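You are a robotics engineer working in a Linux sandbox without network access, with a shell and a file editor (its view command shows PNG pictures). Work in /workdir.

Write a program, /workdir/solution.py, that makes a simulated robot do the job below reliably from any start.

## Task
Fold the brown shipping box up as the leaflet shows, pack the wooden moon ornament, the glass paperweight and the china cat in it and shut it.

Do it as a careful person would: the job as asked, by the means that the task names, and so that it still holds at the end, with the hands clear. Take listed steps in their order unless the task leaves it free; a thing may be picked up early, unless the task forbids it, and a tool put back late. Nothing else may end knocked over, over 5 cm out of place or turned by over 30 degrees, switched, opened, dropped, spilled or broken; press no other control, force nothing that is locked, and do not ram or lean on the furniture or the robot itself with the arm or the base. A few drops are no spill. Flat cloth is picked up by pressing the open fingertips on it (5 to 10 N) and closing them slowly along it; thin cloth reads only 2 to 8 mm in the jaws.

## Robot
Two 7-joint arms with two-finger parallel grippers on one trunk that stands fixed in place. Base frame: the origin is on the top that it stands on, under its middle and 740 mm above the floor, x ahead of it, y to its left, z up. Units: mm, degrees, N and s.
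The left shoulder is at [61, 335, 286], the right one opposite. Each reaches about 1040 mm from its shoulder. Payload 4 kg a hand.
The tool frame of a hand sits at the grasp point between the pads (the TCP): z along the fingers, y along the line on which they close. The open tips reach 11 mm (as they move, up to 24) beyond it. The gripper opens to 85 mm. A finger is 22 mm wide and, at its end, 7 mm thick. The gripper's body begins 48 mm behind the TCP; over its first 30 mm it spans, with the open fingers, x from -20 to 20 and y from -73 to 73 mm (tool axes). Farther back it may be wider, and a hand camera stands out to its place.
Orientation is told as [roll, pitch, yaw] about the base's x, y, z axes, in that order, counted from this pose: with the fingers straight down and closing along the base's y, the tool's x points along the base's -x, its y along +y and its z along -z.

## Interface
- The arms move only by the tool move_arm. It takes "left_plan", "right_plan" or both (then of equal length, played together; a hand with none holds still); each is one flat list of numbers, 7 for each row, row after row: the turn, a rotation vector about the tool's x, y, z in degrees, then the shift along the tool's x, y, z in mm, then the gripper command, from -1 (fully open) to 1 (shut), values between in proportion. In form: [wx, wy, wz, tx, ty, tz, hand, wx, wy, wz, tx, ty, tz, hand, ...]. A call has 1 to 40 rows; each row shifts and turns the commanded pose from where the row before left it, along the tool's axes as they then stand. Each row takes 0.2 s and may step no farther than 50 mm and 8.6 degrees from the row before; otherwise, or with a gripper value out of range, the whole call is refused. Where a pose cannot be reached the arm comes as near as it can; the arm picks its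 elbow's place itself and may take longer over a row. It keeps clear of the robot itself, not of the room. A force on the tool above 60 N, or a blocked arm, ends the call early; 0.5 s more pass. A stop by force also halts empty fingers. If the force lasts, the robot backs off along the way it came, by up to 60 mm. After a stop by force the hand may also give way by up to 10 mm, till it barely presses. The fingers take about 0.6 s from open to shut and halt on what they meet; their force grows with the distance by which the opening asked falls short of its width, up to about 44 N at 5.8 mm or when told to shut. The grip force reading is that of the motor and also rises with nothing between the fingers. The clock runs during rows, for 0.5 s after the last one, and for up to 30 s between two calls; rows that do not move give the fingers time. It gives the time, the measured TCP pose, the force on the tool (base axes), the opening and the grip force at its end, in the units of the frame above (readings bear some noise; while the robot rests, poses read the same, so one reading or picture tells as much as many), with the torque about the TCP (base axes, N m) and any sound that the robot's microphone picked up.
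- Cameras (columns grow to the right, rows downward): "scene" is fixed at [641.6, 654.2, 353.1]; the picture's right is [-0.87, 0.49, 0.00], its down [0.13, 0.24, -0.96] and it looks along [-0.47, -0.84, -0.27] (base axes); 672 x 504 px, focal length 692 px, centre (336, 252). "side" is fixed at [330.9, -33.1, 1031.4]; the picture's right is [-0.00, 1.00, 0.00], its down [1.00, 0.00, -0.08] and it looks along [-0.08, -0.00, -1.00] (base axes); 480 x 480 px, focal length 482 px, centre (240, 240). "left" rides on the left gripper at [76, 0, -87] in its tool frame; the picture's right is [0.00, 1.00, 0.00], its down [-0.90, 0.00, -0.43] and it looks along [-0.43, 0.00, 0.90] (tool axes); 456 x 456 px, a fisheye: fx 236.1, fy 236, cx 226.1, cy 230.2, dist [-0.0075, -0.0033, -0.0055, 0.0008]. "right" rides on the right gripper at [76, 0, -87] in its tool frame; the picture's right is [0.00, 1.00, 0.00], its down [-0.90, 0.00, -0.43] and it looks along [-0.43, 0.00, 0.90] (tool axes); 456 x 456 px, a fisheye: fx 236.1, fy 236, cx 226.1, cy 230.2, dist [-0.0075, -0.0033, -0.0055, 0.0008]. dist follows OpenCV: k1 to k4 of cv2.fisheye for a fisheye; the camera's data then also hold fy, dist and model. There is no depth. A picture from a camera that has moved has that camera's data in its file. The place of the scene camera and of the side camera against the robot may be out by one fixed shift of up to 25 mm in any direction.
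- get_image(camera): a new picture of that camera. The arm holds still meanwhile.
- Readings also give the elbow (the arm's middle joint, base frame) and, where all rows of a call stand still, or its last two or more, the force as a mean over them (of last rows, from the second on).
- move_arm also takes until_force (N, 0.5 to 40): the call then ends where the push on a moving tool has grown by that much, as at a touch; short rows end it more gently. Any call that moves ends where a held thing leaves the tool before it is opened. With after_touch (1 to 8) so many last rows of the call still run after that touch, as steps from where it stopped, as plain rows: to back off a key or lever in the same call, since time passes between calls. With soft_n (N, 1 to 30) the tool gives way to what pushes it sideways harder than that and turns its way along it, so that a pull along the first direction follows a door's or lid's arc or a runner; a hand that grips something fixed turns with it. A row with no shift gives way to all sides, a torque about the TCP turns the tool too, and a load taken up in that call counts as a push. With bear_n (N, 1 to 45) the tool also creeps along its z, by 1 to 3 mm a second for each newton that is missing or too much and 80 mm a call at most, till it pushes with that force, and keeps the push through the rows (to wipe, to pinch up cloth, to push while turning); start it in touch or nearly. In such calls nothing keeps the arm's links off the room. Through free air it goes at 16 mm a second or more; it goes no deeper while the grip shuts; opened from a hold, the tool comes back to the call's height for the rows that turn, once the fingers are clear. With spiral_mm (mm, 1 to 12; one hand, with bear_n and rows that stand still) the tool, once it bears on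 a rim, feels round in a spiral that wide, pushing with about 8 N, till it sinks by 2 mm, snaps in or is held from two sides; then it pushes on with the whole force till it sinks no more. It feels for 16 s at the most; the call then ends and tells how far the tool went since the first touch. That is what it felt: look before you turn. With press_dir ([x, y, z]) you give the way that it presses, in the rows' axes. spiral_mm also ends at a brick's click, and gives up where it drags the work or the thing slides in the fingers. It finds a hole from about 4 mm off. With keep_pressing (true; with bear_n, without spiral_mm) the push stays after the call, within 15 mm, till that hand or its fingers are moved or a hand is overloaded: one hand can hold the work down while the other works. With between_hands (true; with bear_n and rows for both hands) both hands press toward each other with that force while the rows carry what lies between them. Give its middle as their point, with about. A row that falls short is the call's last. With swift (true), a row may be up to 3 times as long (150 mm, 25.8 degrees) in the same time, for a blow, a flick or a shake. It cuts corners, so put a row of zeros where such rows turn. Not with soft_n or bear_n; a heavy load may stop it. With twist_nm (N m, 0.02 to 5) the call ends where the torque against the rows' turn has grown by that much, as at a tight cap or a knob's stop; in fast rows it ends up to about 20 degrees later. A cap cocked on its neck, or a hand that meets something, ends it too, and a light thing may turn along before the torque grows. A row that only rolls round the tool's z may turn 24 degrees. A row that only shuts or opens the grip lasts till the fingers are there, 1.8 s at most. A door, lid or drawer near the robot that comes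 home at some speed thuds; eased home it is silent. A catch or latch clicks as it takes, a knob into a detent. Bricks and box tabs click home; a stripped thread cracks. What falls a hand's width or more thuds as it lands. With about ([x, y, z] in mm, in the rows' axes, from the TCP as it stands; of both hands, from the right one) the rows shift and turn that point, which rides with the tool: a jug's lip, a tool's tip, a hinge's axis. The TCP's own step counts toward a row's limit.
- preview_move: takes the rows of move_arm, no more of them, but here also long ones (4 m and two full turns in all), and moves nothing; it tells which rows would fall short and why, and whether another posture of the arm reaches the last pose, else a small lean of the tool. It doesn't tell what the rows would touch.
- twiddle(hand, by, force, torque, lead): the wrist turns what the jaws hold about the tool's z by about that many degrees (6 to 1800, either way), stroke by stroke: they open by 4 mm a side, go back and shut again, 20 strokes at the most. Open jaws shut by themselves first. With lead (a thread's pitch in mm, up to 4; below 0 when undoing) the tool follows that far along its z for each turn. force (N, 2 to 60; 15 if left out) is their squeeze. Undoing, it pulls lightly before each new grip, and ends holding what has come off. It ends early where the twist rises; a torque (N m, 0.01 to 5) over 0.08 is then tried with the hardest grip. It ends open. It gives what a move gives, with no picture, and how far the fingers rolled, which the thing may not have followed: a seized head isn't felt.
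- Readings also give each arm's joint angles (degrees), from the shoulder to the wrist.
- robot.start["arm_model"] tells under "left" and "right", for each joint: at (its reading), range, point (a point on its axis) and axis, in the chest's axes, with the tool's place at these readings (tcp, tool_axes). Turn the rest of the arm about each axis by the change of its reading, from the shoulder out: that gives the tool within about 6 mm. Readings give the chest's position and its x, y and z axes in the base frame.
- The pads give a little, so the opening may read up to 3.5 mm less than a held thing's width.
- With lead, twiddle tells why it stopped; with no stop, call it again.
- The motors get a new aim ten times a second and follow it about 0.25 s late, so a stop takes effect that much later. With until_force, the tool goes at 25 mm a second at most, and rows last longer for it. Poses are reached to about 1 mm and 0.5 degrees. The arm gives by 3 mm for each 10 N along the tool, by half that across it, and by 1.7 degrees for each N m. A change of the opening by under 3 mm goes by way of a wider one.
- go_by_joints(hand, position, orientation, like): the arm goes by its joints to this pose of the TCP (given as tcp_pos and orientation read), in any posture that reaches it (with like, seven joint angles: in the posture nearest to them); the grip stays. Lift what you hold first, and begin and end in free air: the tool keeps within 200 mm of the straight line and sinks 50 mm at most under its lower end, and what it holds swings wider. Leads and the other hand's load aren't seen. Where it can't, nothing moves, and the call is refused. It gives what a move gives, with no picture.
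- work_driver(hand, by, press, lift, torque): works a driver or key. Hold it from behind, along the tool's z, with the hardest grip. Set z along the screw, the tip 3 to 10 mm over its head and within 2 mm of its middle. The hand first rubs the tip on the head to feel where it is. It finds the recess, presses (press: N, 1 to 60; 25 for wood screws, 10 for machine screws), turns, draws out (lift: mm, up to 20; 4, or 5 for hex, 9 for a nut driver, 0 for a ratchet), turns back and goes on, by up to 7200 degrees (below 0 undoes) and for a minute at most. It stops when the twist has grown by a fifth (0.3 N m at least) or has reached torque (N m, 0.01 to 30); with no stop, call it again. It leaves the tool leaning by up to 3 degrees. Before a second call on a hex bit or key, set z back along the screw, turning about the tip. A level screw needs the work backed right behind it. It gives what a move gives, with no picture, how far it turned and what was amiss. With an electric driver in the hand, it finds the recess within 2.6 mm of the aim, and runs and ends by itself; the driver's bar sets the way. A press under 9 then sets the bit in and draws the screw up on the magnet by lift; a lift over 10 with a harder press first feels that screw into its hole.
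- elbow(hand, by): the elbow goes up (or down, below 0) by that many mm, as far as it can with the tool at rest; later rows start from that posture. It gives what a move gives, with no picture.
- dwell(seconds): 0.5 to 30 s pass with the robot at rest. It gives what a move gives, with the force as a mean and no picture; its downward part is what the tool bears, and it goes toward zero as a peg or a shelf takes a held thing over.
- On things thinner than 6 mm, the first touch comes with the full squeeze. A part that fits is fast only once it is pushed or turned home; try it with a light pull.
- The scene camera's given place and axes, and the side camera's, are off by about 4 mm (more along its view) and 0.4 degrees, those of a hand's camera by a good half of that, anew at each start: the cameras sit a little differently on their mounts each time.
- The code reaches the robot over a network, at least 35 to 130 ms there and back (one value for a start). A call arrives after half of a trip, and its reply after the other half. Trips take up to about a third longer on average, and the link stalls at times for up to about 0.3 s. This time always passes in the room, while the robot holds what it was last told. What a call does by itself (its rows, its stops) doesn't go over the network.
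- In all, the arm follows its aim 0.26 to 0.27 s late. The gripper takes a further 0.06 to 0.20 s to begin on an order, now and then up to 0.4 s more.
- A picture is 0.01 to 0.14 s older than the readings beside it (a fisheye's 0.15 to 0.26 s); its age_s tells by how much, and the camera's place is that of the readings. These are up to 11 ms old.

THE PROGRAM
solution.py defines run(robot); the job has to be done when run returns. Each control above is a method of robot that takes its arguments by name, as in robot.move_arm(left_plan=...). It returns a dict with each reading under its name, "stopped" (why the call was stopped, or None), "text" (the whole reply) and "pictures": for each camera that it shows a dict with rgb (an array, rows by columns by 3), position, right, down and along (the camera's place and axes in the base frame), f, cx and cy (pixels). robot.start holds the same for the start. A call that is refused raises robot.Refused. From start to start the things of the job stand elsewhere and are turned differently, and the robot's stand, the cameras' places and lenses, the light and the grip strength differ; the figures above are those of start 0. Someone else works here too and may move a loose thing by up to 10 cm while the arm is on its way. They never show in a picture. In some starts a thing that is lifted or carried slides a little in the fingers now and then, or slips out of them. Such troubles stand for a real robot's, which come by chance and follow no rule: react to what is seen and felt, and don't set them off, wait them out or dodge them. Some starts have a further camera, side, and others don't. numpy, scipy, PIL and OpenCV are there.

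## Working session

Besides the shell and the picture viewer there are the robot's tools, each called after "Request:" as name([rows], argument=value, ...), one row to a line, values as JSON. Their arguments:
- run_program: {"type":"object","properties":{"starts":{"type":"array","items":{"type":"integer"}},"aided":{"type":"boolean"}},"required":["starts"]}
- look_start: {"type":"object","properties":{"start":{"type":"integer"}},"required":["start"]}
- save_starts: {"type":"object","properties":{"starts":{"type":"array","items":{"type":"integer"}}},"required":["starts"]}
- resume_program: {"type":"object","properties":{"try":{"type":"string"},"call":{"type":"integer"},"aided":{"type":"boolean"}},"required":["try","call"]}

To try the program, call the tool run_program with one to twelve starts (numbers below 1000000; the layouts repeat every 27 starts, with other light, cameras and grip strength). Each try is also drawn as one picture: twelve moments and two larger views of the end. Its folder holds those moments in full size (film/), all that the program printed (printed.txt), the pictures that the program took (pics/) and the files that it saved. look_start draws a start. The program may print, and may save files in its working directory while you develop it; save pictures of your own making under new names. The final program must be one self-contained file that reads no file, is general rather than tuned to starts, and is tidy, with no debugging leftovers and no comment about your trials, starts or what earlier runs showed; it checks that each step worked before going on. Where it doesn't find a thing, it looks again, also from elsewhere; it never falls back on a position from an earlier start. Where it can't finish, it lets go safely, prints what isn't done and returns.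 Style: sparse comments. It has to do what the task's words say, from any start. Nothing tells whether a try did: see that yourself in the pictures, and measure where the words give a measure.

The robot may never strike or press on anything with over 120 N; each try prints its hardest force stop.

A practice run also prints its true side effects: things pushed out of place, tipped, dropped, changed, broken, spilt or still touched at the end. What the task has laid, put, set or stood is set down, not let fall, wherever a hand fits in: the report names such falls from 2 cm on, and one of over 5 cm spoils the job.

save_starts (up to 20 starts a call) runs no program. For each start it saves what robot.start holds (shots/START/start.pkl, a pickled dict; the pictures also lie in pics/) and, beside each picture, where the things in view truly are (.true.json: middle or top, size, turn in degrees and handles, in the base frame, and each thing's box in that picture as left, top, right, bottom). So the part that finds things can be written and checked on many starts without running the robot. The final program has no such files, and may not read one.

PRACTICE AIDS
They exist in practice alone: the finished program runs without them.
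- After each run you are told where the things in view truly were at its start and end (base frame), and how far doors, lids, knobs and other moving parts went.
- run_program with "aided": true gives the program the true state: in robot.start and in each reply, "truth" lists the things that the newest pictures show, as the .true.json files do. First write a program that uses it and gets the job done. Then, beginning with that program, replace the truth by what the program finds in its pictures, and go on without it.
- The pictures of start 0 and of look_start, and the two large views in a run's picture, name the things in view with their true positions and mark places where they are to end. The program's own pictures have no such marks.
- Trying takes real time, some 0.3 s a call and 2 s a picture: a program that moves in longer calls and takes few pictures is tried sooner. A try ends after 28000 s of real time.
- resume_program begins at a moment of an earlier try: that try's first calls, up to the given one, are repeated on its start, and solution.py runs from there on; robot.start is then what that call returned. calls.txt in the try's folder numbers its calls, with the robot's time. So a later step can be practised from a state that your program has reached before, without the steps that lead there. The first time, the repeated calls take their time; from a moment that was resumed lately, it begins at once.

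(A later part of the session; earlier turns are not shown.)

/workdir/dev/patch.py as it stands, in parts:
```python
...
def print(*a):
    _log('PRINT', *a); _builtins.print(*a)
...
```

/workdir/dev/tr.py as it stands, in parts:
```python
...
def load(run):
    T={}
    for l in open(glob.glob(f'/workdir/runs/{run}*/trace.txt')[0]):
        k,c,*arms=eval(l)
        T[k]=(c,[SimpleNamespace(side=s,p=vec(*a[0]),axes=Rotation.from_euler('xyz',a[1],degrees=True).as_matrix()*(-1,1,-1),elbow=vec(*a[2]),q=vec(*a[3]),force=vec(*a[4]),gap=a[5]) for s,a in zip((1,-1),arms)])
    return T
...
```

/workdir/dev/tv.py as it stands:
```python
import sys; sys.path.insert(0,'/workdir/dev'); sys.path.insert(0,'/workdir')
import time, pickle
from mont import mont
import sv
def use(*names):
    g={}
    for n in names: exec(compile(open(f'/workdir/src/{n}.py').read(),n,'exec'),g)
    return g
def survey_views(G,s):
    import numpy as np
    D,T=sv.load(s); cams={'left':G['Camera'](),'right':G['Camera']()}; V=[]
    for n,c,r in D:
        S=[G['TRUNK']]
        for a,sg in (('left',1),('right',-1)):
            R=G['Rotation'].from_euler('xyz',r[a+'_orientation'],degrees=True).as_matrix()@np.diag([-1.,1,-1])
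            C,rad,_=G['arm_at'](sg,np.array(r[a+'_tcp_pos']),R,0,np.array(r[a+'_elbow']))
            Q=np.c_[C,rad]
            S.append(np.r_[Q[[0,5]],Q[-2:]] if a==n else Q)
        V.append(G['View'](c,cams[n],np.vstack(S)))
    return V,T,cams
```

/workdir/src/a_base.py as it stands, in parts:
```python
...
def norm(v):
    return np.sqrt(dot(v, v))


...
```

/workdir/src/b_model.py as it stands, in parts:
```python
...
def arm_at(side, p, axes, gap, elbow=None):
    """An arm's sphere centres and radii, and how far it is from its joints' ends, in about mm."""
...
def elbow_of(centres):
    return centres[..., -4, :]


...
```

```bash
cd /workdir; cat src/d_room.py; cat dev/patch.py dev/ed.py dev/mock.py dev/mk.sh build.py last.sh lg.sh res.sh
```

```text
# The ornaments

def rounded(length, width, rings):
    return np.array([(*toward(angle, size) * (length / 2, width / 2), z) for z, size in rings for angle in range(0, 360, 20)])


def ornaments():
    """Their hulls, the turns after which they look alike, their spots in the box and their tints against the table's."""
    keys = 'name', 'width', 'hull', 'turns', 'slot', 'tinted'
    return [SimpleNamespace(**dict(zip(keys, values)), place=None, packed=False) for values in (
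        ('wooden moon ornament', 48, vec(*product((-24, 24), (-24, 24), (0, 28))), 90, (-56, -14),
         lambda red, yellow: (red > .26) & (red < 1.2) & (yellow > .1) & (yellow < .9)),
        ('glass paperweight', 48, rounded(48, 48, ((0, 1), (10, 1), (22, .8), (30, .35))), 10, (56, -14),
         lambda red, yellow: (red > -.7) & (red < -.02) & (yellow < -.2)),
        ('china cat', 40, rounded(55, 40, ((0, .75), (12, 1), (22, .7), (27, .3))), 180, (0, 32),
         lambda red, yellow: (red > .06) & (red < .24) & (red - yellow > .055) & (yellow > -.08)))]


def disc(radius):
    reach = np.arange(-int(radius), int(radius) + 1)
    return (np.hypot(*np.meshgrid(reach, reach)) <= radius).astype(np.uint8)


def coloured_like(view, ornament):
    return cv2.morphologyEx(ornament.tinted(*view.tints(1)).astype(np.uint8), cv2.MORPH_OPEN, disc(1.5))


def find_ornament(views, ornament, box, allowed=None):
    """The lone patch that is most like the ornament in colour and size: how like, and where it is."""
    cell = 4
    grid = table_grid(cell, 16)
    hits, seen = plan_view(views, [coloured_like(view, ornament) for view in views], grid)
    plain, _ = plan_view(views, [view.bare_table() | (view.silhouette(box) > 0) for view in views], grid)

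    def share(count, inner, outer):
        window = disc(outer / cell).astype(np.float32)
        if inner:
            window -= np.pad(disc(inner / cell), int(outer / cell) - int(inner / cell))
        total, whole = (cv2.filter2D(a.astype(np.float32), -1, window) for a in (count, seen))
        return total / np.maximum(whole, .8 * window.sum())

    score = share(hits, 0, ornament.width / 2) * (.5 + .5 * share(plain, 44, 60)) - share(hits, 36, 48)
    if allowed:
        score[~allowed(grid)] = 0
    i, j = np.unravel_index(score.argmax(), score.shape)
    return score[i, j], Frame(*grid[i, j, :2], 0)


def fit_ornament(views, ornament, place):
    """Refines an ornament's place and turn by its outline. Also returns the share of it that shows its colour."""
    masks = [coloured_like(view, ornament) * view.clear for view in views]

    def overlap(state):
        hull = Frame(*state).point(ornament.hull)
        shapes = [view.fill([cv2.convexHull(view.project(hull).astype(np.float32))[:, 0]]) * view.clear for view in views]
        inside, area = sum(np.count_nonzero(a & b) for a, b in zip(shapes, masks)), sum(map(np.count_nonzero, shapes))
        return inside - .4 * area, inside / max(area, 100)

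    state = vec(*place.origin[:2], place.yaw)
    for size in (8, 4, 2, 2, 1, 1):
        state = max((state + vec(x, y, 0) * size for x, y in product((0, -1, 1), repeat=2)), key=overlap)
        turns = range(0, ornament.turns, 10) if size > 2 else (0, -2 * size, 2 * size)
        state = max((state + vec(0, 0, angle) for angle in turns), key=overlap)
    return overlap(state)[1], Frame(*state[:2], state[2] % ornament.turns)


# The room

def open_ground(view, box):
    """Where a picture shows the table or the flat blank, in patches too large to be gaps in print."""
    blank = cv2.dilate(view.silhouette(box), disc(6))
    patches = ndimage.label(cv2.morphologyEx(view.bare_table().astype(np.uint8) | blank, cv2.MORPH_OPEN, disc(4)))[0]
    return (patches > 0) & (np.bincount(patches.ravel())[patches] > 2500)


class Field:
    """Distances on a grid, laid out so that OpenCV can look up any points."""

    def __init__(self, values, corner, cell):
        self.size, self.corner, self.cell = values.shape, corner.tolist(), cell
        self.sheet = np.float32(np.stack([values[:, :-1], np.diff(values, axis=1)], -1).swapaxes(0, 1).reshape(-1, self.size[2], 2))

    def __call__(self, points):
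        rows = np.float32(points).reshape(-1, *points.shape[-2:])
        x, y, z = (np.clip((rows[..., k] - self.corner[k]) / self.cell, 0, self.size[k] - 1.01) for k in range(3))
        found = cv2.remap(self.sheet, z, np.floor(y) * self.size[0] + x, cv2.INTER_LINEAR)
        return (found[..., 0] + found[..., 1] * (y - np.floor(y))).reshape(points.shape[:-1])


class Room:
    """Where the table ends, and how far any point is from the things on it and from the robot's trunk.

    Until it is mapped, all the room counts as filled to the height of the tallest things.
    """
    CELL, TALLEST, REACH = 10, 270, 500

    def __init__(self):
        self.ground = table_grid(self.CELL, 0)
        self.axes = np.ix_(self.ground[:, 0, 0], self.ground[0, :, 1], np.arange(0., 700, self.CELL))
        self.trunk = self.distances(TRUNK)
        self.things = np.broadcast_to(self.axes[2] - self.TALLEST, self.trunk.shape)
        self.rear = self.front = 0
        self.set_loose([])

    def distances(self, spheres):
        field = np.full([axis.size for axis in self.axes], 999, np.float32)
        for *centre, radius in spheres:
            squares = [np.float32(axis - c) ** 2 for axis, c in zip(self.axes, centre)]
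            np.minimum(field, np.sqrt(sum(squares)) - np.float32(radius), field)
        return field

    def set_loose(self, spots):
        things = np.minimum(self.things, self.distances([(x, y, 8, 34) for x, y, _ in spots]))
        self.from_things, self.distance = (Field(values, self.ground[0, 0], self.CELL) for values in (things, np.minimum(things, self.trunk)))

    def map(self, views, box, spots):
        """Whatever isn't bare table is a thing, as tall as no picture disproves."""
        masks = [open_ground(view, box) for view in views]
        hits, seen = plan_view(views, masks, self.ground)
        bare = (hits > 0) & (hits >= .4 * seen)
        feet = [(vec(20, 0), 105), (vec(-60, 0), 80)] + [(shoulder, 105) for shoulder in SHOULDERS.values()]
        for place, radius in [(spot, 60) for spot in spots] + feet:
            bare |= norm(self.ground[..., :2] - place[:2]) < radius
        specks = ndimage.label(~bare)[0]
        bare |= np.bincount(specks.ravel())[specks] < 14
        patches = ndimage.label(cv2.morphologyEx(bare.astype(np.uint8), cv2.MORPH_OPEN, disc(2)))[0]
        bare = patches == np.bincount(patches[patches > 0]).argmax()
        xs, ys, zs = (axis.ravel() for axis in self.axes)
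        rears, fronts = (np.where(bare, sign * xs[:, None], 0).max(0)[np.abs(ys) < 380] for sign in (-1, 1))
        self.rear = -np.median(rears)
        self.front = max(np.median(fronts), np.percentile(fronts, 80) - 30) + self.CELL / 2
        wall_ahead = self.front > self.REACH

        inland = (xs < self.front - 35) & ((xs > self.rear + 35) | ~wall_ahead)
        blocked, levels = ~bare & inland[:, None], zs[zs <= self.TALLEST]
        clear, _ = plan_view(views, masks, self.ground[blocked][:, None] + levels[:, None] * UP)
        solid, top = np.full((2, *bare.shape), -1.)
        solid[blocked] = np.where(clear.cumsum(1) <= (clear[:, :1] > 0), levels, 0).max(1)
        top[blocked] = np.where(clear == 0, levels, 0).max(1)
        heights = np.maximum(solid, ndimage.grey_opening(top, 7))
        heights[:, ~bare.any(0)] = np.inf
        if wall_ahead:
            heights[xs > self.front + self.CELL] = np.inf
        self.things = ndimage.distance_transform_edt(zs > heights[..., None]).astype(np.float32) * self.CELL
        # The elbows pick their own place, so they need more room from the walls.
        self.things -= np.float32(np.interp(zs, (450, 600), (0, 30)))
        self.set_loose(spots)

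    def on_table(self, x):
        """How far this is from the table's nearer edge."""
        return np.minimum(self.front - x, x - self.rear)

    def margin(self, side, p, axes, gap):
        """How much room an arm has at these poses, and its spheres there."""
        centres, radii, slack = arm_at(side, p, axes, gap)
        return np.minimum((self.distance(centres) - radii)[..., :-1].min(-1), slack), centres, radii


# ---- development only ----
import pickle as _pickle, time as _time, builtins as _builtins, traceback as _tb
_LOG = open('log.txt', 'a')
_TRACE = open('trace.txt', 'a')
_B = 'brown shipping box'
_SHORT = {'right side':'RS','left side':'LS','right front ear':'RFE','left front ear':'LFE','right back ear':'RBE','left back ear':'LBE','front wall':'FW','wall top':'WT','inner wall':'IW','back wall':'BW','lid':'LID','lid flap':'FL','right lid wing':'RW','left lid wing':'LW'}
_MINE = dict(zip(['side+','side-','front ear+','front ear-','back ear+','back ear-','front','rim','inner','back','lid','flap','wing+','wing-'], _SHORT.values()))
_S = SimpleNamespace(truth={}, calls=0, time=0, looks=0, job=None)
def _take(r):
    t = r.get('truth') or ()
    for x in (t['things'] if isinstance(t, dict) else t): _S.truth[x['name']] = x
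def _fmt(v):
    if isinstance(v, Box): return '[%.0f %.0f %.1f' % tuple(v.place) + ''.join(f' {k}={v.angles[n]:.0f}' for n, k in _MINE.items() if abs(v.angles[n]) > .7) + ']'
    if isinstance(v, Frame): return '[%.0f %.0f %.0f]' % (*v.origin[:2], v.yaw)
    if isinstance(v, SimpleNamespace): return '{' + ' '.join(f'{k}={_fmt(x)}' for k, x in vars(v).items() if k != 'cost') + '}'
    if isinstance(v, (float, np.floating)): return f'{v:.2f}' if abs(v) < 1 else f'{v:.1f}' if abs(v) < 60 else f'{v:.0f}'
    if isinstance(v, (tuple, list, np.ndarray)): return '(' + ','.join(f'{x:.0f}' if isinstance(x, (float, np.floating)) else _fmt(x) for x in v) + ')'
    return str(v)
def _log(*a):
    _LOG.write(f'#{_S.calls} {_S.time:.0f}s ' + ' '.join(map(str, a)) + '\n'); _LOG.flush()
def print(*a):
    _log('PRINT', *a); _builtins.print(*a)
def _true():
    t = _S.truth.get(_B)
    if not t: return ''
    H = {_SHORT[n[19:]]: u['now'] for n, u in _S.truth.items() if n.startswith(_B) and 'now' in u and n[19:] in _SHORT}
    return 'TRUE [%.0f %.0f %.1f' % (*t['centre'][:2], t['yaw']) + (f" tilt={t['tilt']}" if t['tilt'] else '') + ''.join(f' {k}={H[k]:.0f}' for k in _SHORT.values() if abs(H.get(k, 0)) > .7) + ']'
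def _note(self, tag, **k):
    extra = ''
    if tag in ('locate', 'tuck', 'roll', 'push', 'rim', 'shut', 'survey', 'upright'): extra = _true()
    if tag == 'sight' and k['name'] in _S.truth: t = _S.truth[k['name']]; extra = f"TRUE {t['centre']} {t['yaw']} {t['tilt']}"
    _log(tag, *[f'{n}={_fmt(v)}' for n, v in k.items()], extra)
Job.note = _note
_call = Hands.call
def _logged_call(self, control, **a):
    r = _call(self, control, **a)
    _S.job = self; _S.calls += control != 'preview_move' or 1; _S.time = r.get('time_s', _S.time)
    _take(r)
    if 'left_tcp_pos' in r and control != 'get_image':
        _TRACE.write(repr([_S.calls, control] + [[r[f'{n}_{k}'] for k in ('tcp_pos', 'orientation', 'elbow', 'joint angles', 'contact_force', 'finger_gap')] for n in ('left', 'right')]) + '\n'); _TRACE.flush()
    if r.get('stopped') and 'changed by as much' not in r['stopped']: _log('STOP', r['stopped'])
    for l in r['text'].split('\n'):
        if l.startswith('heard') or (re.search('short|reach', l) and not re.search('stopped|every row is in reach', l) and max([m for _, m in shortfalls({'text': l})] or [99]) > 3): _log(control, l[:260])
    return r
Hands.call = _logged_call
_look = Hands.look
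def _saved_look(self, *arms):
    views = _look(self, *arms); _S.looks += 1
    pics = [(dict(v.lens, rgb=cv2.imencode('.png', v.lens['rgb'])[1]), [a.name for a in self.arms.values() if a.camera is v.camera][0], v.camera.mount, np.r_[v.camera.table, v.camera.card], np.packbits(v.clear)) for v in views]
    box = self.box and (self.box.place, self.box.angles)
    _pickle.dump(dict(pics=pics, box=box, truth=dict(_S.truth), call=_S.calls, poses={a.name: a.pose for a in self.arms.values()}), open('look%03d.pkl' % _S.calls, 'wb'))
    return views
Hands.look = _saved_look
def _saved_attempt(step, self):
    state = dict(box=(self.box.place, self.box.angles), step=step.name, clicks=self.clicks, cams={s: (a.camera.mount, np.r_[a.camera.table, a.camera.card]) for s, a in self.arms.items()},
                 things=[(o.place and (*o.place.origin[:2], o.place.yaw), o.packed) for o in self.ornaments], arms={s: (a.aim, a.opening, a.pressing) for s, a in self.arms.items()})
    _pickle.dump(state, open('state%03d.pkl' % _S.calls, 'wb'))
    ok = type(step)._attempt(step, self); _log('DONE' if ok else 'FAILED', step.name, _fmt(self.box), _true()); return ok
for _c in (Step, Carry): _c._attempt, _c.attempt = _c.attempt, _saved_attempt
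_survey = Job.survey
def _saved_survey(self):
    _survey(self)
    self.note('survey', box=self.box, front=self.room.front, things=[o.place for o in self.ornaments], true=[_S.truth.get(o.name, {}).get('centre', ()) for o in self.ornaments])
    _pickle.dump(dict(things=np.clip(self.room.things / 2 + 20, 0, 255).astype(np.uint8), off=40, rear=self.room.rear, front=self.room.front, box=self.box.place, ornaments=[o.place and (*o.place.origin[:2], o.place.yaw) for o in self.ornaments]), open('room.pkl', 'wb'))
Job.survey = _saved_survey
_run = run
def run(robot):
    _take(robot.start)
    try: _run(robot)
    except Exception: _log('CRASH', _tb.format_exc()); raise
    _log('END', _true(), 'cpu', round(_time.process_time()))
_all_steps = all_steps
def all_steps(things):
    return _all_steps(things)[:globals().get('GROUPS')]
def sub(p,old,new,cnt=1):
    p='/workdir/src/'+p+'.py' if '/' not in p else p
    s=open(p).read(); assert old in s,(p,old); open(p,'w').write(s.replace(old,new,cnt))
def span(p,a,b,new):
    p='/workdir/src/'+p+'.py' if '/' not in p else p
    s=open(p).read(); i=s.index(a); j=s.index(b,i) if b else len(s); open(p,'w').write(s[:i]+new+s[j:])
"""Kinematic dry run of the planner on saved surveys: python3 mock.py 29 35"""
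from tv import *
G=use('a_base','b_model','c_sight','d_room','e_robot','f_plan','g_steps','h_job'); globals().update(G)
np.set_printoptions(precision=0,suppress=True,linewidth=200)
import os
def fmt(v):
    if isinstance(v,SimpleNamespace): return '{'+' '.join(f'{k}={fmt(x)}' for k,x in vars(v).items() if k!='cost')+'}'
    if isinstance(v,(float,np.floating)): return f'{v:.0f}'
    if isinstance(v,(tuple,list,np.ndarray)): return '('+','.join(fmt(x) for x in v)+')'
    return str(v)
class Mock(Job):
    def __init__(s,start):
        import glob; s.saved=(sorted(glob.glob(f'/workdir/runs/*_start{start}/room.pkl')) or [0])[-1] if start>=54 else 0
        D,T=sv.load(48 if s.saved else start); s.start=start
        super().__init__(SimpleNamespace(start=D[-1][2])); s.rows=0; s.worst={}; s.quiet=set(); s.log=[]
    def survey(s):
        if s.saved:
            R=pickle.load(open(s.saved,'rb')); s.box=Box(*R['box']); s.room.things=R['things'].astype(np.float32)*2-R.get('off',0); s.room.front=R['front']; s.room.rear=R.get('rear',-150)
            for o,p in zip(s.ornaments,R['ornaments']): o.place=p and Frame(*p)
            s.update_room(); s.trail=[s.box]; s.spots=[o.place.origin for o in s.ornaments if o.place]; return
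        V,T,cams=survey_views(G,s.start); t=T['brown shipping box']; s.box=Box(*t['centre'][:2],t['yaw']); learn_colours(V,s.box)
        for o in s.ornaments: o.place=Frame(*T[o.name]['centre'][:2],T[o.name]['yaw'])
        if os.environ.get('AWAY'):
            s.room.map(V,s.box,[o.place.origin for o in s.ornaments])
            for o,p in zip(s.ornaments,eval(os.environ['AWAY'])): o.place=Frame(*p,0)
            s.update_room()
        else: s.room.map(V,s.box,[o.place.origin for o in s.ornaments])
        s.trail=[s.box]; s.spots=[o.place.origin for o in s.ornaments]
    def note(s,tag,**k):
        if tag in ('plan','options','slide','carry'): s.log.append(f'{tag} '+' '.join(fmt(v) for v in k.values()) if tag!='slide' or '-v' in sys.argv else f"slide   {fmt(k['stop'])} m{k['plan'].margin:.0f}")
        if tag in('plan','carry'): s.step=k.get('step',len(s.log)); s.margins=getattr(s,'margins',[])+[round(k['plan'].margin)]
        if tag=='slide': s.trail.append(s.box.moved(k['stop']))
    def play(s,paths,rest=2,**o):
        n=max(map(len,paths.values())); s.rows+=n+rest+3
        for a,p in paths.items():
            for (u,A),(v,B) in zip([a.aim]+p,p): assert norm(v-u)<50 and norm(twist(A,B))<8.6,(norm(v-u),norm(twist(A,B)))
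            m,C,r=s.room.margin(a.side,*stacked(p),a.gap); b=s.arms[-a.side]
            if b not in paths: m=np.minimum(m,apart(C,r,*b.spheres()))
            key=getattr(s,'step','-')
            if m.min()<-12 and '-v' in sys.argv: k=m.argmin(); d=s.room.distance(C[k])-r; s.log.append(f'LOW {a.name} {m.min():.0f} at {fmt(tip_of(p[k]))} {k}/{len(p)} room {d.min():.0f}@{d.argmin()} slack {arm_at(a.side,*p[k],0)[2]:.0f} {sys._getframe(1).f_code.co_name} {sys._getframe(2).f_code.co_name}')
            s.worst[key]=min(s.worst.get(key,99),m.min())
            a.aim=a.pose=p[-1]; a.elbow=elbow_of(arm_at(a.side,*a.pose,0)[0]); a.gap=a.opening if not a.carrying else a.gap
        return False
    def touch(s,a,pose,**k): s.move(a,pose); return 0
    def grip(s,a,g):
        a.opening=g; a.gap=g or (46 if tip_of(a.aim)[2]<15 else 3)
    def dwell(s,t): s.rows+=5*t
    def routes(s,legs,card):
        r=super().routes(legs,card)
        if not r and '-v' in sys.argv: s.log.append('NOROUTE '+' '.join(f'{a.name} {fmt(as_state(a.side,a.aim))}->{fmt(as_state(a.side,p))}' for a,p in legs))
        return r
    def reaches(s,p): return True
    def look(s,*a): return []
    def locate(s,v,far=False): return 0
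    def sight(s,o,v): return o.place
def _perform(step,s,plan):
    w,h=s.arms[plan.side],s.arms[-plan.side]
    if isinstance(step,TuckWings): s.play({a:between(a.aim,[s.box.pose(p) for p in step.path(y)]) for a,y in ((w,plan.work),(h,plan.help))}); return
    if step.help: s.move(h,s.box.pose(step.hold_pose(plan.help)))
    s.move(w,*[s.box.pose(p) for p in step.path(plan.work)])
for c in (Crease,Ear,FrontUp,RollOver,LockFront,BackUp,Preclose,TuckWings,Shut): c.perform=_perform; c.done=lambda s,j:True
if __name__=='__main__':
    verbose='-v' in sys.argv
    for st in [int(a) for a in sys.argv[1:] if a!='-v']:
        t0=time.time(); j=Mock(st); G['Job']=lambda r:j; print('==',st,st%27); run(None)
        if verbose: print('\n'.join(j.log))
        else: print('\n'.join(l for l in j.log if l.startswith(('options','slide'))).replace('\nslide  ',' >')[:1200])
        from plot import plot; cv2.imwrite(f'/tmp/mock{st}.png',plot(G,j.room,j.trail,j.spots,f'{st} L{st%27}'))
        print('margins',j.margins); print('worst',[round(v) for v in j.worst.values()],'rows',j.rows,'cpu',round(time.time()-t0))
# usage: mk.sh starts... ; runs the dry run on two CPUs
cd /workdir/dev; export OMP_NUM_THREADS=1 OPENBLAS_NUM_THREADS=1
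echo "$@" | tr ' ' '\n' | xargs -P2 -I{} sh -c 'timeout 500 python3 -u mock.py {} > /tmp/mock{}.txt 2>&1'
for s in "$@"; do grep -v ' ()$' /tmp/mock$s.txt | sed 's/^options //; s/folding the //; s/creasing the //' | cut -c1-170 | uniq; done
"""python3 build.py [dev] -> solution.py"""
import sys, glob
text = '\n\n'.join(open(f).read().rstrip('\n') + '\n' for f in sorted(glob.glob('/workdir/src/*.py')))
for extra in sys.argv[1:]:
    text += open(f'/workdir/dev/{extra}.py').read()
open('/workdir/solution.py', 'w').write(text)
compile(text, 'solution.py', 'exec')
print(len(text.split('\n')), 'lines')
# usage: last.sh [n] [pattern to drop]
cd /workdir; date; for d in $(ls -d runs/* | tail -${1:-1}); do echo $d; grep -v -E "${2:-locate|choose}" $d/log.txt | sed -E 's/ \[[^]]*\] TRUE/ TRUE/; s/plan=\{score=[^ ]* //; s/ (RS|LS|RFE|LFE|RBE|LBE)=(8[3-9]|9[0-3])//g; s/(folding|creasing) the //' | cut -c1-170 | tail -${3:-70}; done
# usage: lg.sh RUN FROM TO [drop pattern] [width]
cd /workdir; awk -v a=$2 -v b=$3 '{n=substr($1,2)+0; if (n>=a && n<=b) print}' runs/$1*/log.txt | grep -v "every row" | grep -v -E "${4:-locate|choose}" | sed -E 's/plan=\{score=[^ ]* //; s/ (RS|LS|RFE|LFE|RBE|LBE)=(8[4-9]|9[0-3])//g; s/(folding|creasing) the //' | sed -E "s/(left|right) hand (would fall short|out of reach, approached as far as the arm can): row [0-9, ]+/\1/; s/ \(1 is at the shoulder\)//; s/another posture of the arm reaches the last pose/other/" | cut -c1-${5:-190}
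# usage: res.sh RUN CALL NGROUPS [experiment file]
cd /workdir; python3 build.py patch resume $4 >/dev/null; echo "RESUME = ('$1', $2, $3)" >> solution.py
```

```bash
cd /workdir; cat src/c_sight.py | sed -n 1,216p; cat dev/tr.py; ls runs | tail -12
```

```text
# Seeing

MOUNT_SPREAD = vec(2.5, 2.5, 3, .005, .005, .005, .01)


class Camera:
    """What is learnt about a hand camera: its true mount and lens scale, the table's colour and the card's redness."""

    def __init__(self):
        self.mount = np.zeros(7)
        self.table, self.card = np.zeros(2), .13


class View:
    """A hand camera's picture as log colour ratios, with a mask of what isn't the robot itself."""

    def __init__(self, picture, camera, spheres):
        self.camera, self.lens, self.place = camera, picture, np.array(picture['position'], float)
        self.axes = np.array([picture[key] for key in ('right', 'down', 'along')], float)
        self.rgb = cv2.GaussianBlur(picture['rgb'].astype(np.float32), (0, 0), .8)
        logs = np.log(self.rgb + 4)
        self.colour = logs[..., :2] - logs[..., 1:]
        self.clear = self.without_robot(spheres)

    def without_robot(self, spheres):
        height, width = self.rgb.shape[:2]
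        u, v = np.meshgrid(np.arange(0, width, 2) - self.lens['cx'], np.arange(0, height, 2) - self.lens['cy'])
        angle, around = np.hypot(u, v) / self.lens['f'], np.arctan2(v, u)
        rays = np.dstack([np.sin(angle) * np.cos(around), np.sin(angle) * np.sin(around), np.cos(angle)]) @ self.axes
        offsets = spheres[:, :3] - self.place
        cones = np.sqrt(np.maximum(1 - (spheres[:, 3] / norm(offsets)) ** 2, 0))
        hidden = cv2.resize((rays @ unit(offsets).T > cones).any(2).astype(np.uint8), (width, height))
        light = self.rgb.max(2)
        patches = ndimage.label(light < min(62, .42 * np.percentile(light, 80)))[0]
        rim = np.unique(np.r_[patches[0], patches[-1], patches[:, 0], patches[:, -1]])
        hidden |= ndimage.binary_fill_holes(np.isin(patches, rim[rim > 0]) & (np.arange(height) > height / 2)[:, None])
        hidden |= np.isin(patches, rim[rim > 0])
        return cv2.dilate(hidden, np.ones((7, 7), np.uint8)) == 0

    def project(self, points, mount=None):
        mount = self.camera.mount if mount is None else mount
        q = (points - self.place) @ self.axes.T - mount[:3]
        q = q + np.cross(mount[3:6], q)
        radius = norm(q[..., :2]) + 1e-9
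        angle = np.minimum(np.arctan2(radius, q[..., 2]), 1.5)
        bent = angle * np.polyval([*self.lens['dist'][::-1], 1], angle ** 2) * (1 + mount[6])
        scale = vec(self.lens['f'], self.lens['fy'])
        return q[..., :2] * (bent / radius)[..., None] * scale + (self.lens['cx'] - .5, self.lens['cy'] - .5)

    @staticmethod
    def sample(image, pixels, order=0):
        return ndimage.map_coordinates(image.astype(np.float32), [pixels[..., 1], pixels[..., 0]], order=order)

    def fill(self, shapes):
        mask = np.zeros(self.clear.shape, np.uint8)
        for pixels in shapes:
            cv2.fillPoly(mask, [np.round(pixels * 16).astype(np.int32)], 1, shift=4)
        return mask

    def silhouette(self, box):
        return self.fill(self.project(outline) for outline in box.outlines().values())

    def tints(self, blur=0):
        """How much redder and how much yellower than the table each pixel is."""
        colour = cv2.GaussianBlur(self.colour, (0, 0), blur) if blur else self.colour
        return np.moveaxis(colour - self.camera.table, 2, 0)

    def card(self):
        red, yellow = self.tints()
        return (red > .055) & (red < .26) & (yellow > .045)

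    @cached_property
    def evidence(self):
        """For each pixel, how it speaks for card being there, and for a cut edge being there."""
        sharpness = ndimage.gaussian_gradient_magnitude(np.log(self.rgb.mean(2) + 4), 1.2)
        redness = self.tints()[0] / self.camera.card
        return self.clear * np.clip(6 * (redness - .72), -1, 1), self.clear * np.minimum(sharpness * 60 - 1, 3)

    def agreement(self, box):
        """How many pixels speak for the box having this shape."""
        edges = np.zeros(self.clear.shape, np.uint8)
        for outline in box.outlines().values():
            pixels = np.round(self.project(outline)).astype(np.int32)
            raised = np.minimum(outline[:, 2], np.roll(outline[:, 2], 1)) > 9
            cv2.polylines(edges, np.stack([pixels, np.roll(pixels, 1, 0)], 1)[raised], False, 1, 3)
        return (self.silhouette(box) * self.evidence[0] + edges * self.evidence[1]).sum()

    def bare_table(self):
        red, yellow = self.tints(1.5)
        smooth = ndimage.gaussian_gradient_magnitude(np.log(self.rgb.mean(2) + 4), 1.2) < .018
        return (np.abs(red) < .045) & (yellow - 1.2 * red > -.034) & (yellow < .13) & smooth


def plan_view(views, masks, points):
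    """For each point, the number of views that show it in their mask and the number that show it at all."""
    hits, seen = np.zeros((2, *points.shape[:-1]))
    for view, mask in zip(views, masks):
        found = view.sample(view.clear * (1 + mask), view.project(points))
        hits += found == 2
        seen += found > 0
    return hits, seen


def table_grid(cell, z):
    xs, ys = np.arange(-250, 700, cell), np.arange(-1000, 1001, cell)
    return np.stack(np.broadcast_arrays(xs[:, None], ys[None, :], float(z)), -1)


def find_box(views, shape, yaws=range(0, 360, 3)):
    """Where the box's plan matches the card-coloured part of the table best, and how well."""
    cell, half = 5, 70
    grid = table_grid(cell, 3)
    hits, seen = plan_view(views, [view.card() for view in views], grid)
    card = np.pad((2 * hits - seen) / np.maximum(seen, 1), half).astype(np.float32)
    best = (-1, None)
    for yaw in yaws:
        plan = np.zeros((2 * half + 1,) * 2, np.uint8)
        for outline in shape.moved((0, 0, yaw)).outlines().values():
            cv2.fillPoly(plan, [np.round(outline[:, 1::-1] / cell + half).astype(np.int32)], 1)
        pattern = 2. * plan - cv2.dilate(plan, np.ones((9, 9), np.uint8))
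        match = cv2.matchTemplate(card, pattern.astype(np.float32), cv2.TM_CCORR) / np.abs(pattern).sum()
        i, j = np.unravel_index(match.argmax(), match.shape)
        if match[i, j] > best[0]:
            best = (match[i, j], shape.moved((*grid[i, j, :2], yaw)))
    return best


def edge_points(box):
    """All edge points of the box, the directions of the edges there and the panels' normals."""
    parts = [(EDGES[name][0] @ axes.T + origin, EDGES[name][1] @ axes.T, np.tile(axes[:, 2], (len(EDGES[name][0]), 1)))
             for name, (axes, origin) in box.panels().items()]
    return [np.vstack(part) for part in zip(*parts)]


def match_edges(view, box, reach):
    """Pairs points of the box's expected silhouette with the nearest true ends of the card."""
    points, tangents, faces = edge_points(box)
    pixels, shape = view.project(points), view.silhouette(box)
    normals = unit(view.project(points + tangents) - pixels)[:, ::-1] * (1, -1)
    ahead, behind = (sum(view.sample(shape, pixels + s * k * normals) for k in (2.5, 4.5)) for s in (1, -1))
    normals *= np.where(ahead > behind, -1, 1)[:, None]
    face = np.sign(dot(view.project(points + faces) - pixels, normals)) * 1.5
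    pixels = view.project(points + face[:, None] * faces)
    offsets = np.arange(-reach - 3, reach + 3.1, .5)
    line = pixels[:, None] + offsets[:, None] * normals[:, None]
    red, clear = view.sample(view.tints()[0], line, 1), view.sample(view.clear, line)
    inside, outside = red[:, :-12], red[:, 12:]
    valid = (clear[:, :-12] * clear[:, 12:] > 0) & (inside > .055) & (inside < .26) & (outside < .055)
    drop = ndimage.uniform_filter1d(red[:, 3:-9] - red[:, 9:-3], 3, axis=1)
    best = (valid * drop * (1 - .4 * np.abs(offsets[6:-6]) / reach)).argmax(1)
    rows = np.arange(len(best))
    near = np.clip(best[:, None] + np.arange(-4, 5), 0, drop.shape[1] - 1)
    weights = np.maximum(drop[rows[:, None], near] - .4 * drop[rows, best, None], 1e-9)
    found = dot(weights, offsets[6:-6][near]) / weights.sum(1)
    expected = (np.abs(ahead - behind) == 2) & (clear[:, len(offsets) // 2 - 6::12][:, :2].min(1) > 0)
    use = np.flatnonzero(expected & valid[rows, best] & (drop[rows, best] > .03))
    return SimpleNamespace(use=use, face=face[use, None], normals=normals[use], expected=expected.sum(),
                           targets=(pixels + found[:, None] * normals)[use])


def fit_box(views, box, loose, calibrate=False, reaches=(22, 14, 8, 5, 4, 4)):
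    """Fits the box's place, the creases in loose (name: spread) and, if asked, the cameras' mounts.

    Returns the box and the share of its expected silhouette that was found where the fit puts it.
    """
    cameras = list({id(view.camera): view.camera for view in views}.values()) if calibrate else []
    split = 3 + len(loose)
    prior = np.r_[box.place, [box.angles[name] for name in loose], np.zeros(7 * len(cameras))]
    spread = np.r_[30, 30, 10, list(loose.values()), np.tile(MOUNT_SPREAD, len(cameras))]
    state = np.concatenate([prior[:split]] + [camera.mount for camera in cameras])

    def box_of(values):
        return Box(*values[:3], box.angles | dict(zip(loose, values[3:split])))

    def misses(values):
        points, _, faces = edge_points(box_of(values))
        mounts = {id(camera): values[split + 7 * k:][:7] for k, camera in enumerate(cameras)}
        return np.concatenate([
            dot(view.project(points[m.use] + m.face * faces[m.use], mounts.get(id(view.camera))) - m.targets, m.normals)
            for view, m in zip(views, matches)])

    for reach in reaches:
        matches = [match_edges(view, box_of(state), reach) for view in views]
        miss = misses(state)
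        slopes = np.stack([(misses(state + step) - miss) * 100 for step in np.diag(spread) / 100], 1)
        change = np.zeros(len(state))
        for _ in range(4):
            weighted = slopes.T * (.1 / (1 + ((miss + slopes @ change) / (reach / 4)) ** 2))
            change = -np.linalg.solve(weighted @ slopes + np.eye(len(state)), weighted @ miss + (state - prior) / spread)
        state = state + change * spread
        for k, camera in enumerate(cameras):
            camera.mount = state[split + 7 * k:][:7]
    found = (np.abs(misses(state)) < 2).sum()
    return box_of(state), found / max(60, sum(m.expected for m in matches))


def learn_colours(views, box=None):
    """Takes the colours from the box and beside it or, lacking one, the table's from the pictures at large."""
    for camera in {view.camera for view in views}:
        table, card = [], [np.zeros((0, 2))]
        for view in (view for view in views if view.camera is camera):
            region, colour = view.clear, cv2.GaussianBlur(view.colour, (0, 0), 1.5)
            if box:
                shape = view.silhouette(box)
                near, far = (cv2.dilate(shape, np.ones((size, size), np.uint8)) for size in (9, 41))
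                card.append(colour[region & (shape > 0)])
                region = region & (far > near)
            table.append(colour[region])
        table, card = np.vstack(table), np.vstack(card)
        if box:
            beige = table[:, 1] - 1.2 * table[:, 0]
            table = table[beige > np.percentile(beige, 80) - .025]
        if len(table) > 200:
            camera.table = np.median(table, 0) + (0, 0 if box else .03)
        if len(card) > 200:
            camera.card = np.clip(np.median(card[:, 0]) - camera.table[0], .09, .17)
"""python3 tr.py RUN CALL... : poses, model gaps at these calls"""
from tv import *
import glob
G=use('a_base','b_model'); globals().update(G)
np.set_printoptions(precision=0,suppress=True,linewidth=200)
NAMES=['tip','f1','f2','knuckle','cam']*2+['body','b110','b150','camera','w200','w255','wrist','fore1','fore2','fore3','elbow','up1','up2','up3']
def load(run):
    T={}
    for l in open(glob.glob(f'/workdir/runs/{run}*/trace.txt')[0]):
        k,c,*arms=eval(l)
        T[k]=(c,[SimpleNamespace(side=s,p=vec(*a[0]),axes=Rotation.from_euler('xyz',a[1],degrees=True).as_matrix()*(-1,1,-1),elbow=vec(*a[2]),q=vec(*a[3]),force=vec(*a[4]),gap=a[5]) for s,a in zip((1,-1),arms)])
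    return T
def pairs(arms,real=True,n=3):
    (A,a,_),(B,b,_)=[arm_at(x.side,x.p,x.axes,x.gap,x.elbow if real else None) for x in arms]
    D=norm(A[:,None]-B)-a[:,None]-b
    return ' '.join(f'{NAMES[i]}-{NAMES[j]} {D[i,j]:.0f}' for i,j in zip(*np.unravel_index(np.argsort(D,None)[:n],D.shape)))
if __name__=='__main__':
    T=load(sys.argv[1])
    for k in map(int,sys.argv[2:]):
        if k not in T: continue
        c,arms=T[k]; print(k,c,'real:',pairs(arms),'| top:',pairs(arms,False,1))
        for x in arms: print('   ',x.p,'yaw %.0f'%yaw_and_lean(x.axes)[0],yaw_and_lean(x.axes)[1],'F',x.force,'q',x.q,'elbow',x.elbow,'off',x.elbow-elbow_of(arm_at(x.side,x.p,x.axes,0)[0]))
069_start71
069_start74
069_start75
069_start77
070_start55
070_start59
070_start62
070_start73
070_start74
070_start77
071_start54
072_start54
```

```bash
cd /workdir/dev; cat > dr.py <<'E'
"""dr.py RUN: the elbow's offset from its top place over the calls"""
from tr import *
T=load(sys.argv[1]); out=[]
lo,hi=(map(int,sys.argv[2:4])) if len(sys.argv)>2 else (0,9999)
for k,(c,arms) in T.items():
    if lo<=k<=hi: out.append(f"{k}{c[0]}:"+'/'.join(f"{norm(x.elbow-elbow_of(arm_at(x.side,x.p,x.axes,0)[0])):.0f},{x.q[2]:.0f}" for x in arms))
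print(' '.join(out))
E
python3 dr.py 070_start55 0 230; cd ..; sh lg.sh 070_start55 0 230 "locate|choose|upright|ear " 120 | head -40
```

```text
1m:110,66/46,-22 3m:4,28/4,2 7m:3,17/6,-6 11m:4,9/10,-13 15m:1,37/10,-13 18m:40,75/10,-13 21m:34,-10/5,-1 25m:30,-7/5,-1 26m:29,-7/5,-1 27m:29,-7/5,-1 28m:34,-8/5,-1 29m:34,-8/5,-1 30m:32,-11/5,-1 34m:29,-10/5,-1 38m:30,-7/5,-1 39m:29,-7/5,-1 40m:29,-7/5,-1 41m:30,-7/5,-1 42m:30,-7/5,-1 43m:27,-9/5,-1 47m:39,-12/3,3 51m:39,-12/12,-2 52m:39,-12/12,-3 53m:39,-12/21,-3 56m:41,-10/17,-3 57m:40,-10/17,-3 58m:43,-11/17,-3 59m:43,-12/14,-3 60m:44,-12/14,-3 61m:40,-11/19,-4 62m:25,-6/19,-4 63m:29,-7/19,-4 64d:25,-6/19,-4 65m:26,-5/19,-4 66m:23,-6/19,-4 67m:23,-6/13,-2 68m:23,-6/5,2 72m:5,2/5,2 74m:5,2/44,-24 78m:5,2/50,-21 79m:5,2/52,-18 80m:5,2/53,-17 81m:5,2/36,12 82m:5,2/36,12 83m:5,2/39,21 87m:5,2/10,-2 91m:19,-4/10,-2 92m:22,-4/10,-2 93m:24,-5/10,-2 96m:24,-5/16,-4 97m:24,-5/18,-4 98m:24,-5/24,-5 99m:24,-5/20,-5 100m:19,-5/17,-4 101m:19,-5/3,2 102m:18,-5/5,1 103d:24,-5/4,2 104m:24,-5/1,3 105m:24,-5/2,4 106m:12,-2/2,4 107m:4,2/2,4 111m:13,8/54,27 115m:13,8/52,19 116m:13,8/50,18 117m:13,8/51,18 120m:4,3/51,18 121m:5,-0/51,18 122m:3,1/51,18 123d:3,1/51,18 124m:12,-1/51,18 125m:3,3/50,18 126d:2,3/51,18 127m:6,4/51,18 128m:12,7/51,18 129m:12,7/55,22 130m:12,7/56,27 134m:24,13/42,19 138m:20,9/42,19 139m:22,8/42,19 140m:22,8/42,19 143m:22,8/35,13 144m:22,8/26,10 145m:22,8/26,9 146d:22,8/26,9 147m:22,8/15,8 148m:21,8/34,12 149d:21,8/35,12 150m:21,8/33,13 151m:21,8/38,18 152m:23,10/40,18 153m:24,13/40,18 157m:10,-1/2,3 161m:27,-7/2,3 162m:32,-8/2,3 163m:35,-8/2,3 166m:35,-8/4,3 167m:35,-8/5,3 168m:35,-8/9,4 169d:35,-8/9,4 170m:35,-8/5,4 171m:35,-8/2,3 172d:35,-8/2,3 173m:35,-8/2,3 174m:35,-8/2,2 175m:19,-5/2,2 176m:9,-1/2,2 180m:13,13/26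,-16 184m:10,6/26,-16 185m:4,4/25,-16 186m:4,4/25,-16 189m:4,4/13,-2 190m:4,4/2,3 191m:4,4/30,-8 192d:4,4/30,-8 193m:8,4/12,-2 194m:7,4/39,-12 195d:7,4/39,-12 196m:7,4/38,-12 197m:7,4/41,-20 198m:13,8/41,-20 199m:10,13/41,-20 203m:10,-2/3,3 207m:10,-2/55,-16 208m:10,-2/65,-19 209m:10,-2/83,-23 212m:4,1/84,-23 213m:4,2/84,-23 214m:7,1/84,-23 215m:6,1/84,-23 216m:6,1/84,-23 217m:8,1/87,-23 218m:10,-1/85,-23 219m:32,12/85,-23 220m:29,11/84,-23 221m:18,-4/84,-23 222m:17,-4/85,-23 223d:18,-4/85,-23 224m:14,-3/84,-23 225m:14,-5/84,-23 226m:14,-5/35,-10 227m:14,-5/2,5
#19 34s survey box=[179 -165 7.3] front=375 things=([280 382 58],[88 208 0],[184 238 124]) true=((281,380,14),(90,206,16
#19 34s options step=right side up least=0 now=40 best=(((220,-140,7),0)) 
#24 64s slide place=(220,-140,7) stop=(220,-140,7) margin=20.0 side=1 work={spot=(0,50) turn=0 lean=0} help={spot=0}} 
#37 78s slide place=(220,-140,7) stop=(220,-140,8) margin=20.0 side=1 work={spot=(0,50) turn=0 lean=0} help={spot=0}} 
#45 88s plan step=left side up margin=20.0 side=1 work={along=0 yaw=180 tilt=0} help={spot=(60,-45) yaw=0 lean=(14,-14)}
#60 106s edge beyond=-7.1 give=15.4 ground=0.08 force=20.2 
#70 127s DONE left side up [223 -144 6.8 LFE=-30 LBE=-30] TRUE [223 -143 7.0 LFE=-28 LBE=-28]
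#70 127s options step=right side up least=0 now=40 best=(((280,0,190),0)) 
#77 155s slide place=(280,0,190) stop=(280,0,-170) margin=20.0 side=-1 work={spot=(-99,0) turn=0 lean=15} help={spot=0}}
#85 174s plan step=right side up margin=20.0 side=-1 work={along=0 yaw=180 tilt=0} help={spot=(-60,-45) yaw=180 lean=(-1
#99 192s edge beyond=-7.0 give=11.2 ground=-0.02 force=20.0 
#109 213s DONE right side up [289 -6 -166.9 RFE=-31 LFE=-28 RBE=-33 LBE=-25] TRUE [290 -6 -167.0 RFE=-33 LFE=-28 RBE=-33
#201 365s options step=raising the front least=0 now=0 best=() 
#201 365s plan step=raising the front margin=19.4 side=1 work={hand=-1 yaw=90 lean=10} help={spot=(0,50) yaw=90 lean=(0,
#217 391s front edge y=-168 force=4.2 push=6.5 ground=0.06 
#229 410s DONE raising the front [284 -6 -168.4 RS=77 RBE=71 FW=53 WT=2 IW=1] TRUE [285 -7 -169.0 RS=73 RBE=83 FW=28 WT=
#229 410s options step=rolling the front over least=0 now=0 best=() 
#229 410s plan step=rolling the front over margin=18.6 side=1 work={x=0 yaw=-90 tilt=-24} help={spot=(0,58) yaw=90 lean=
```

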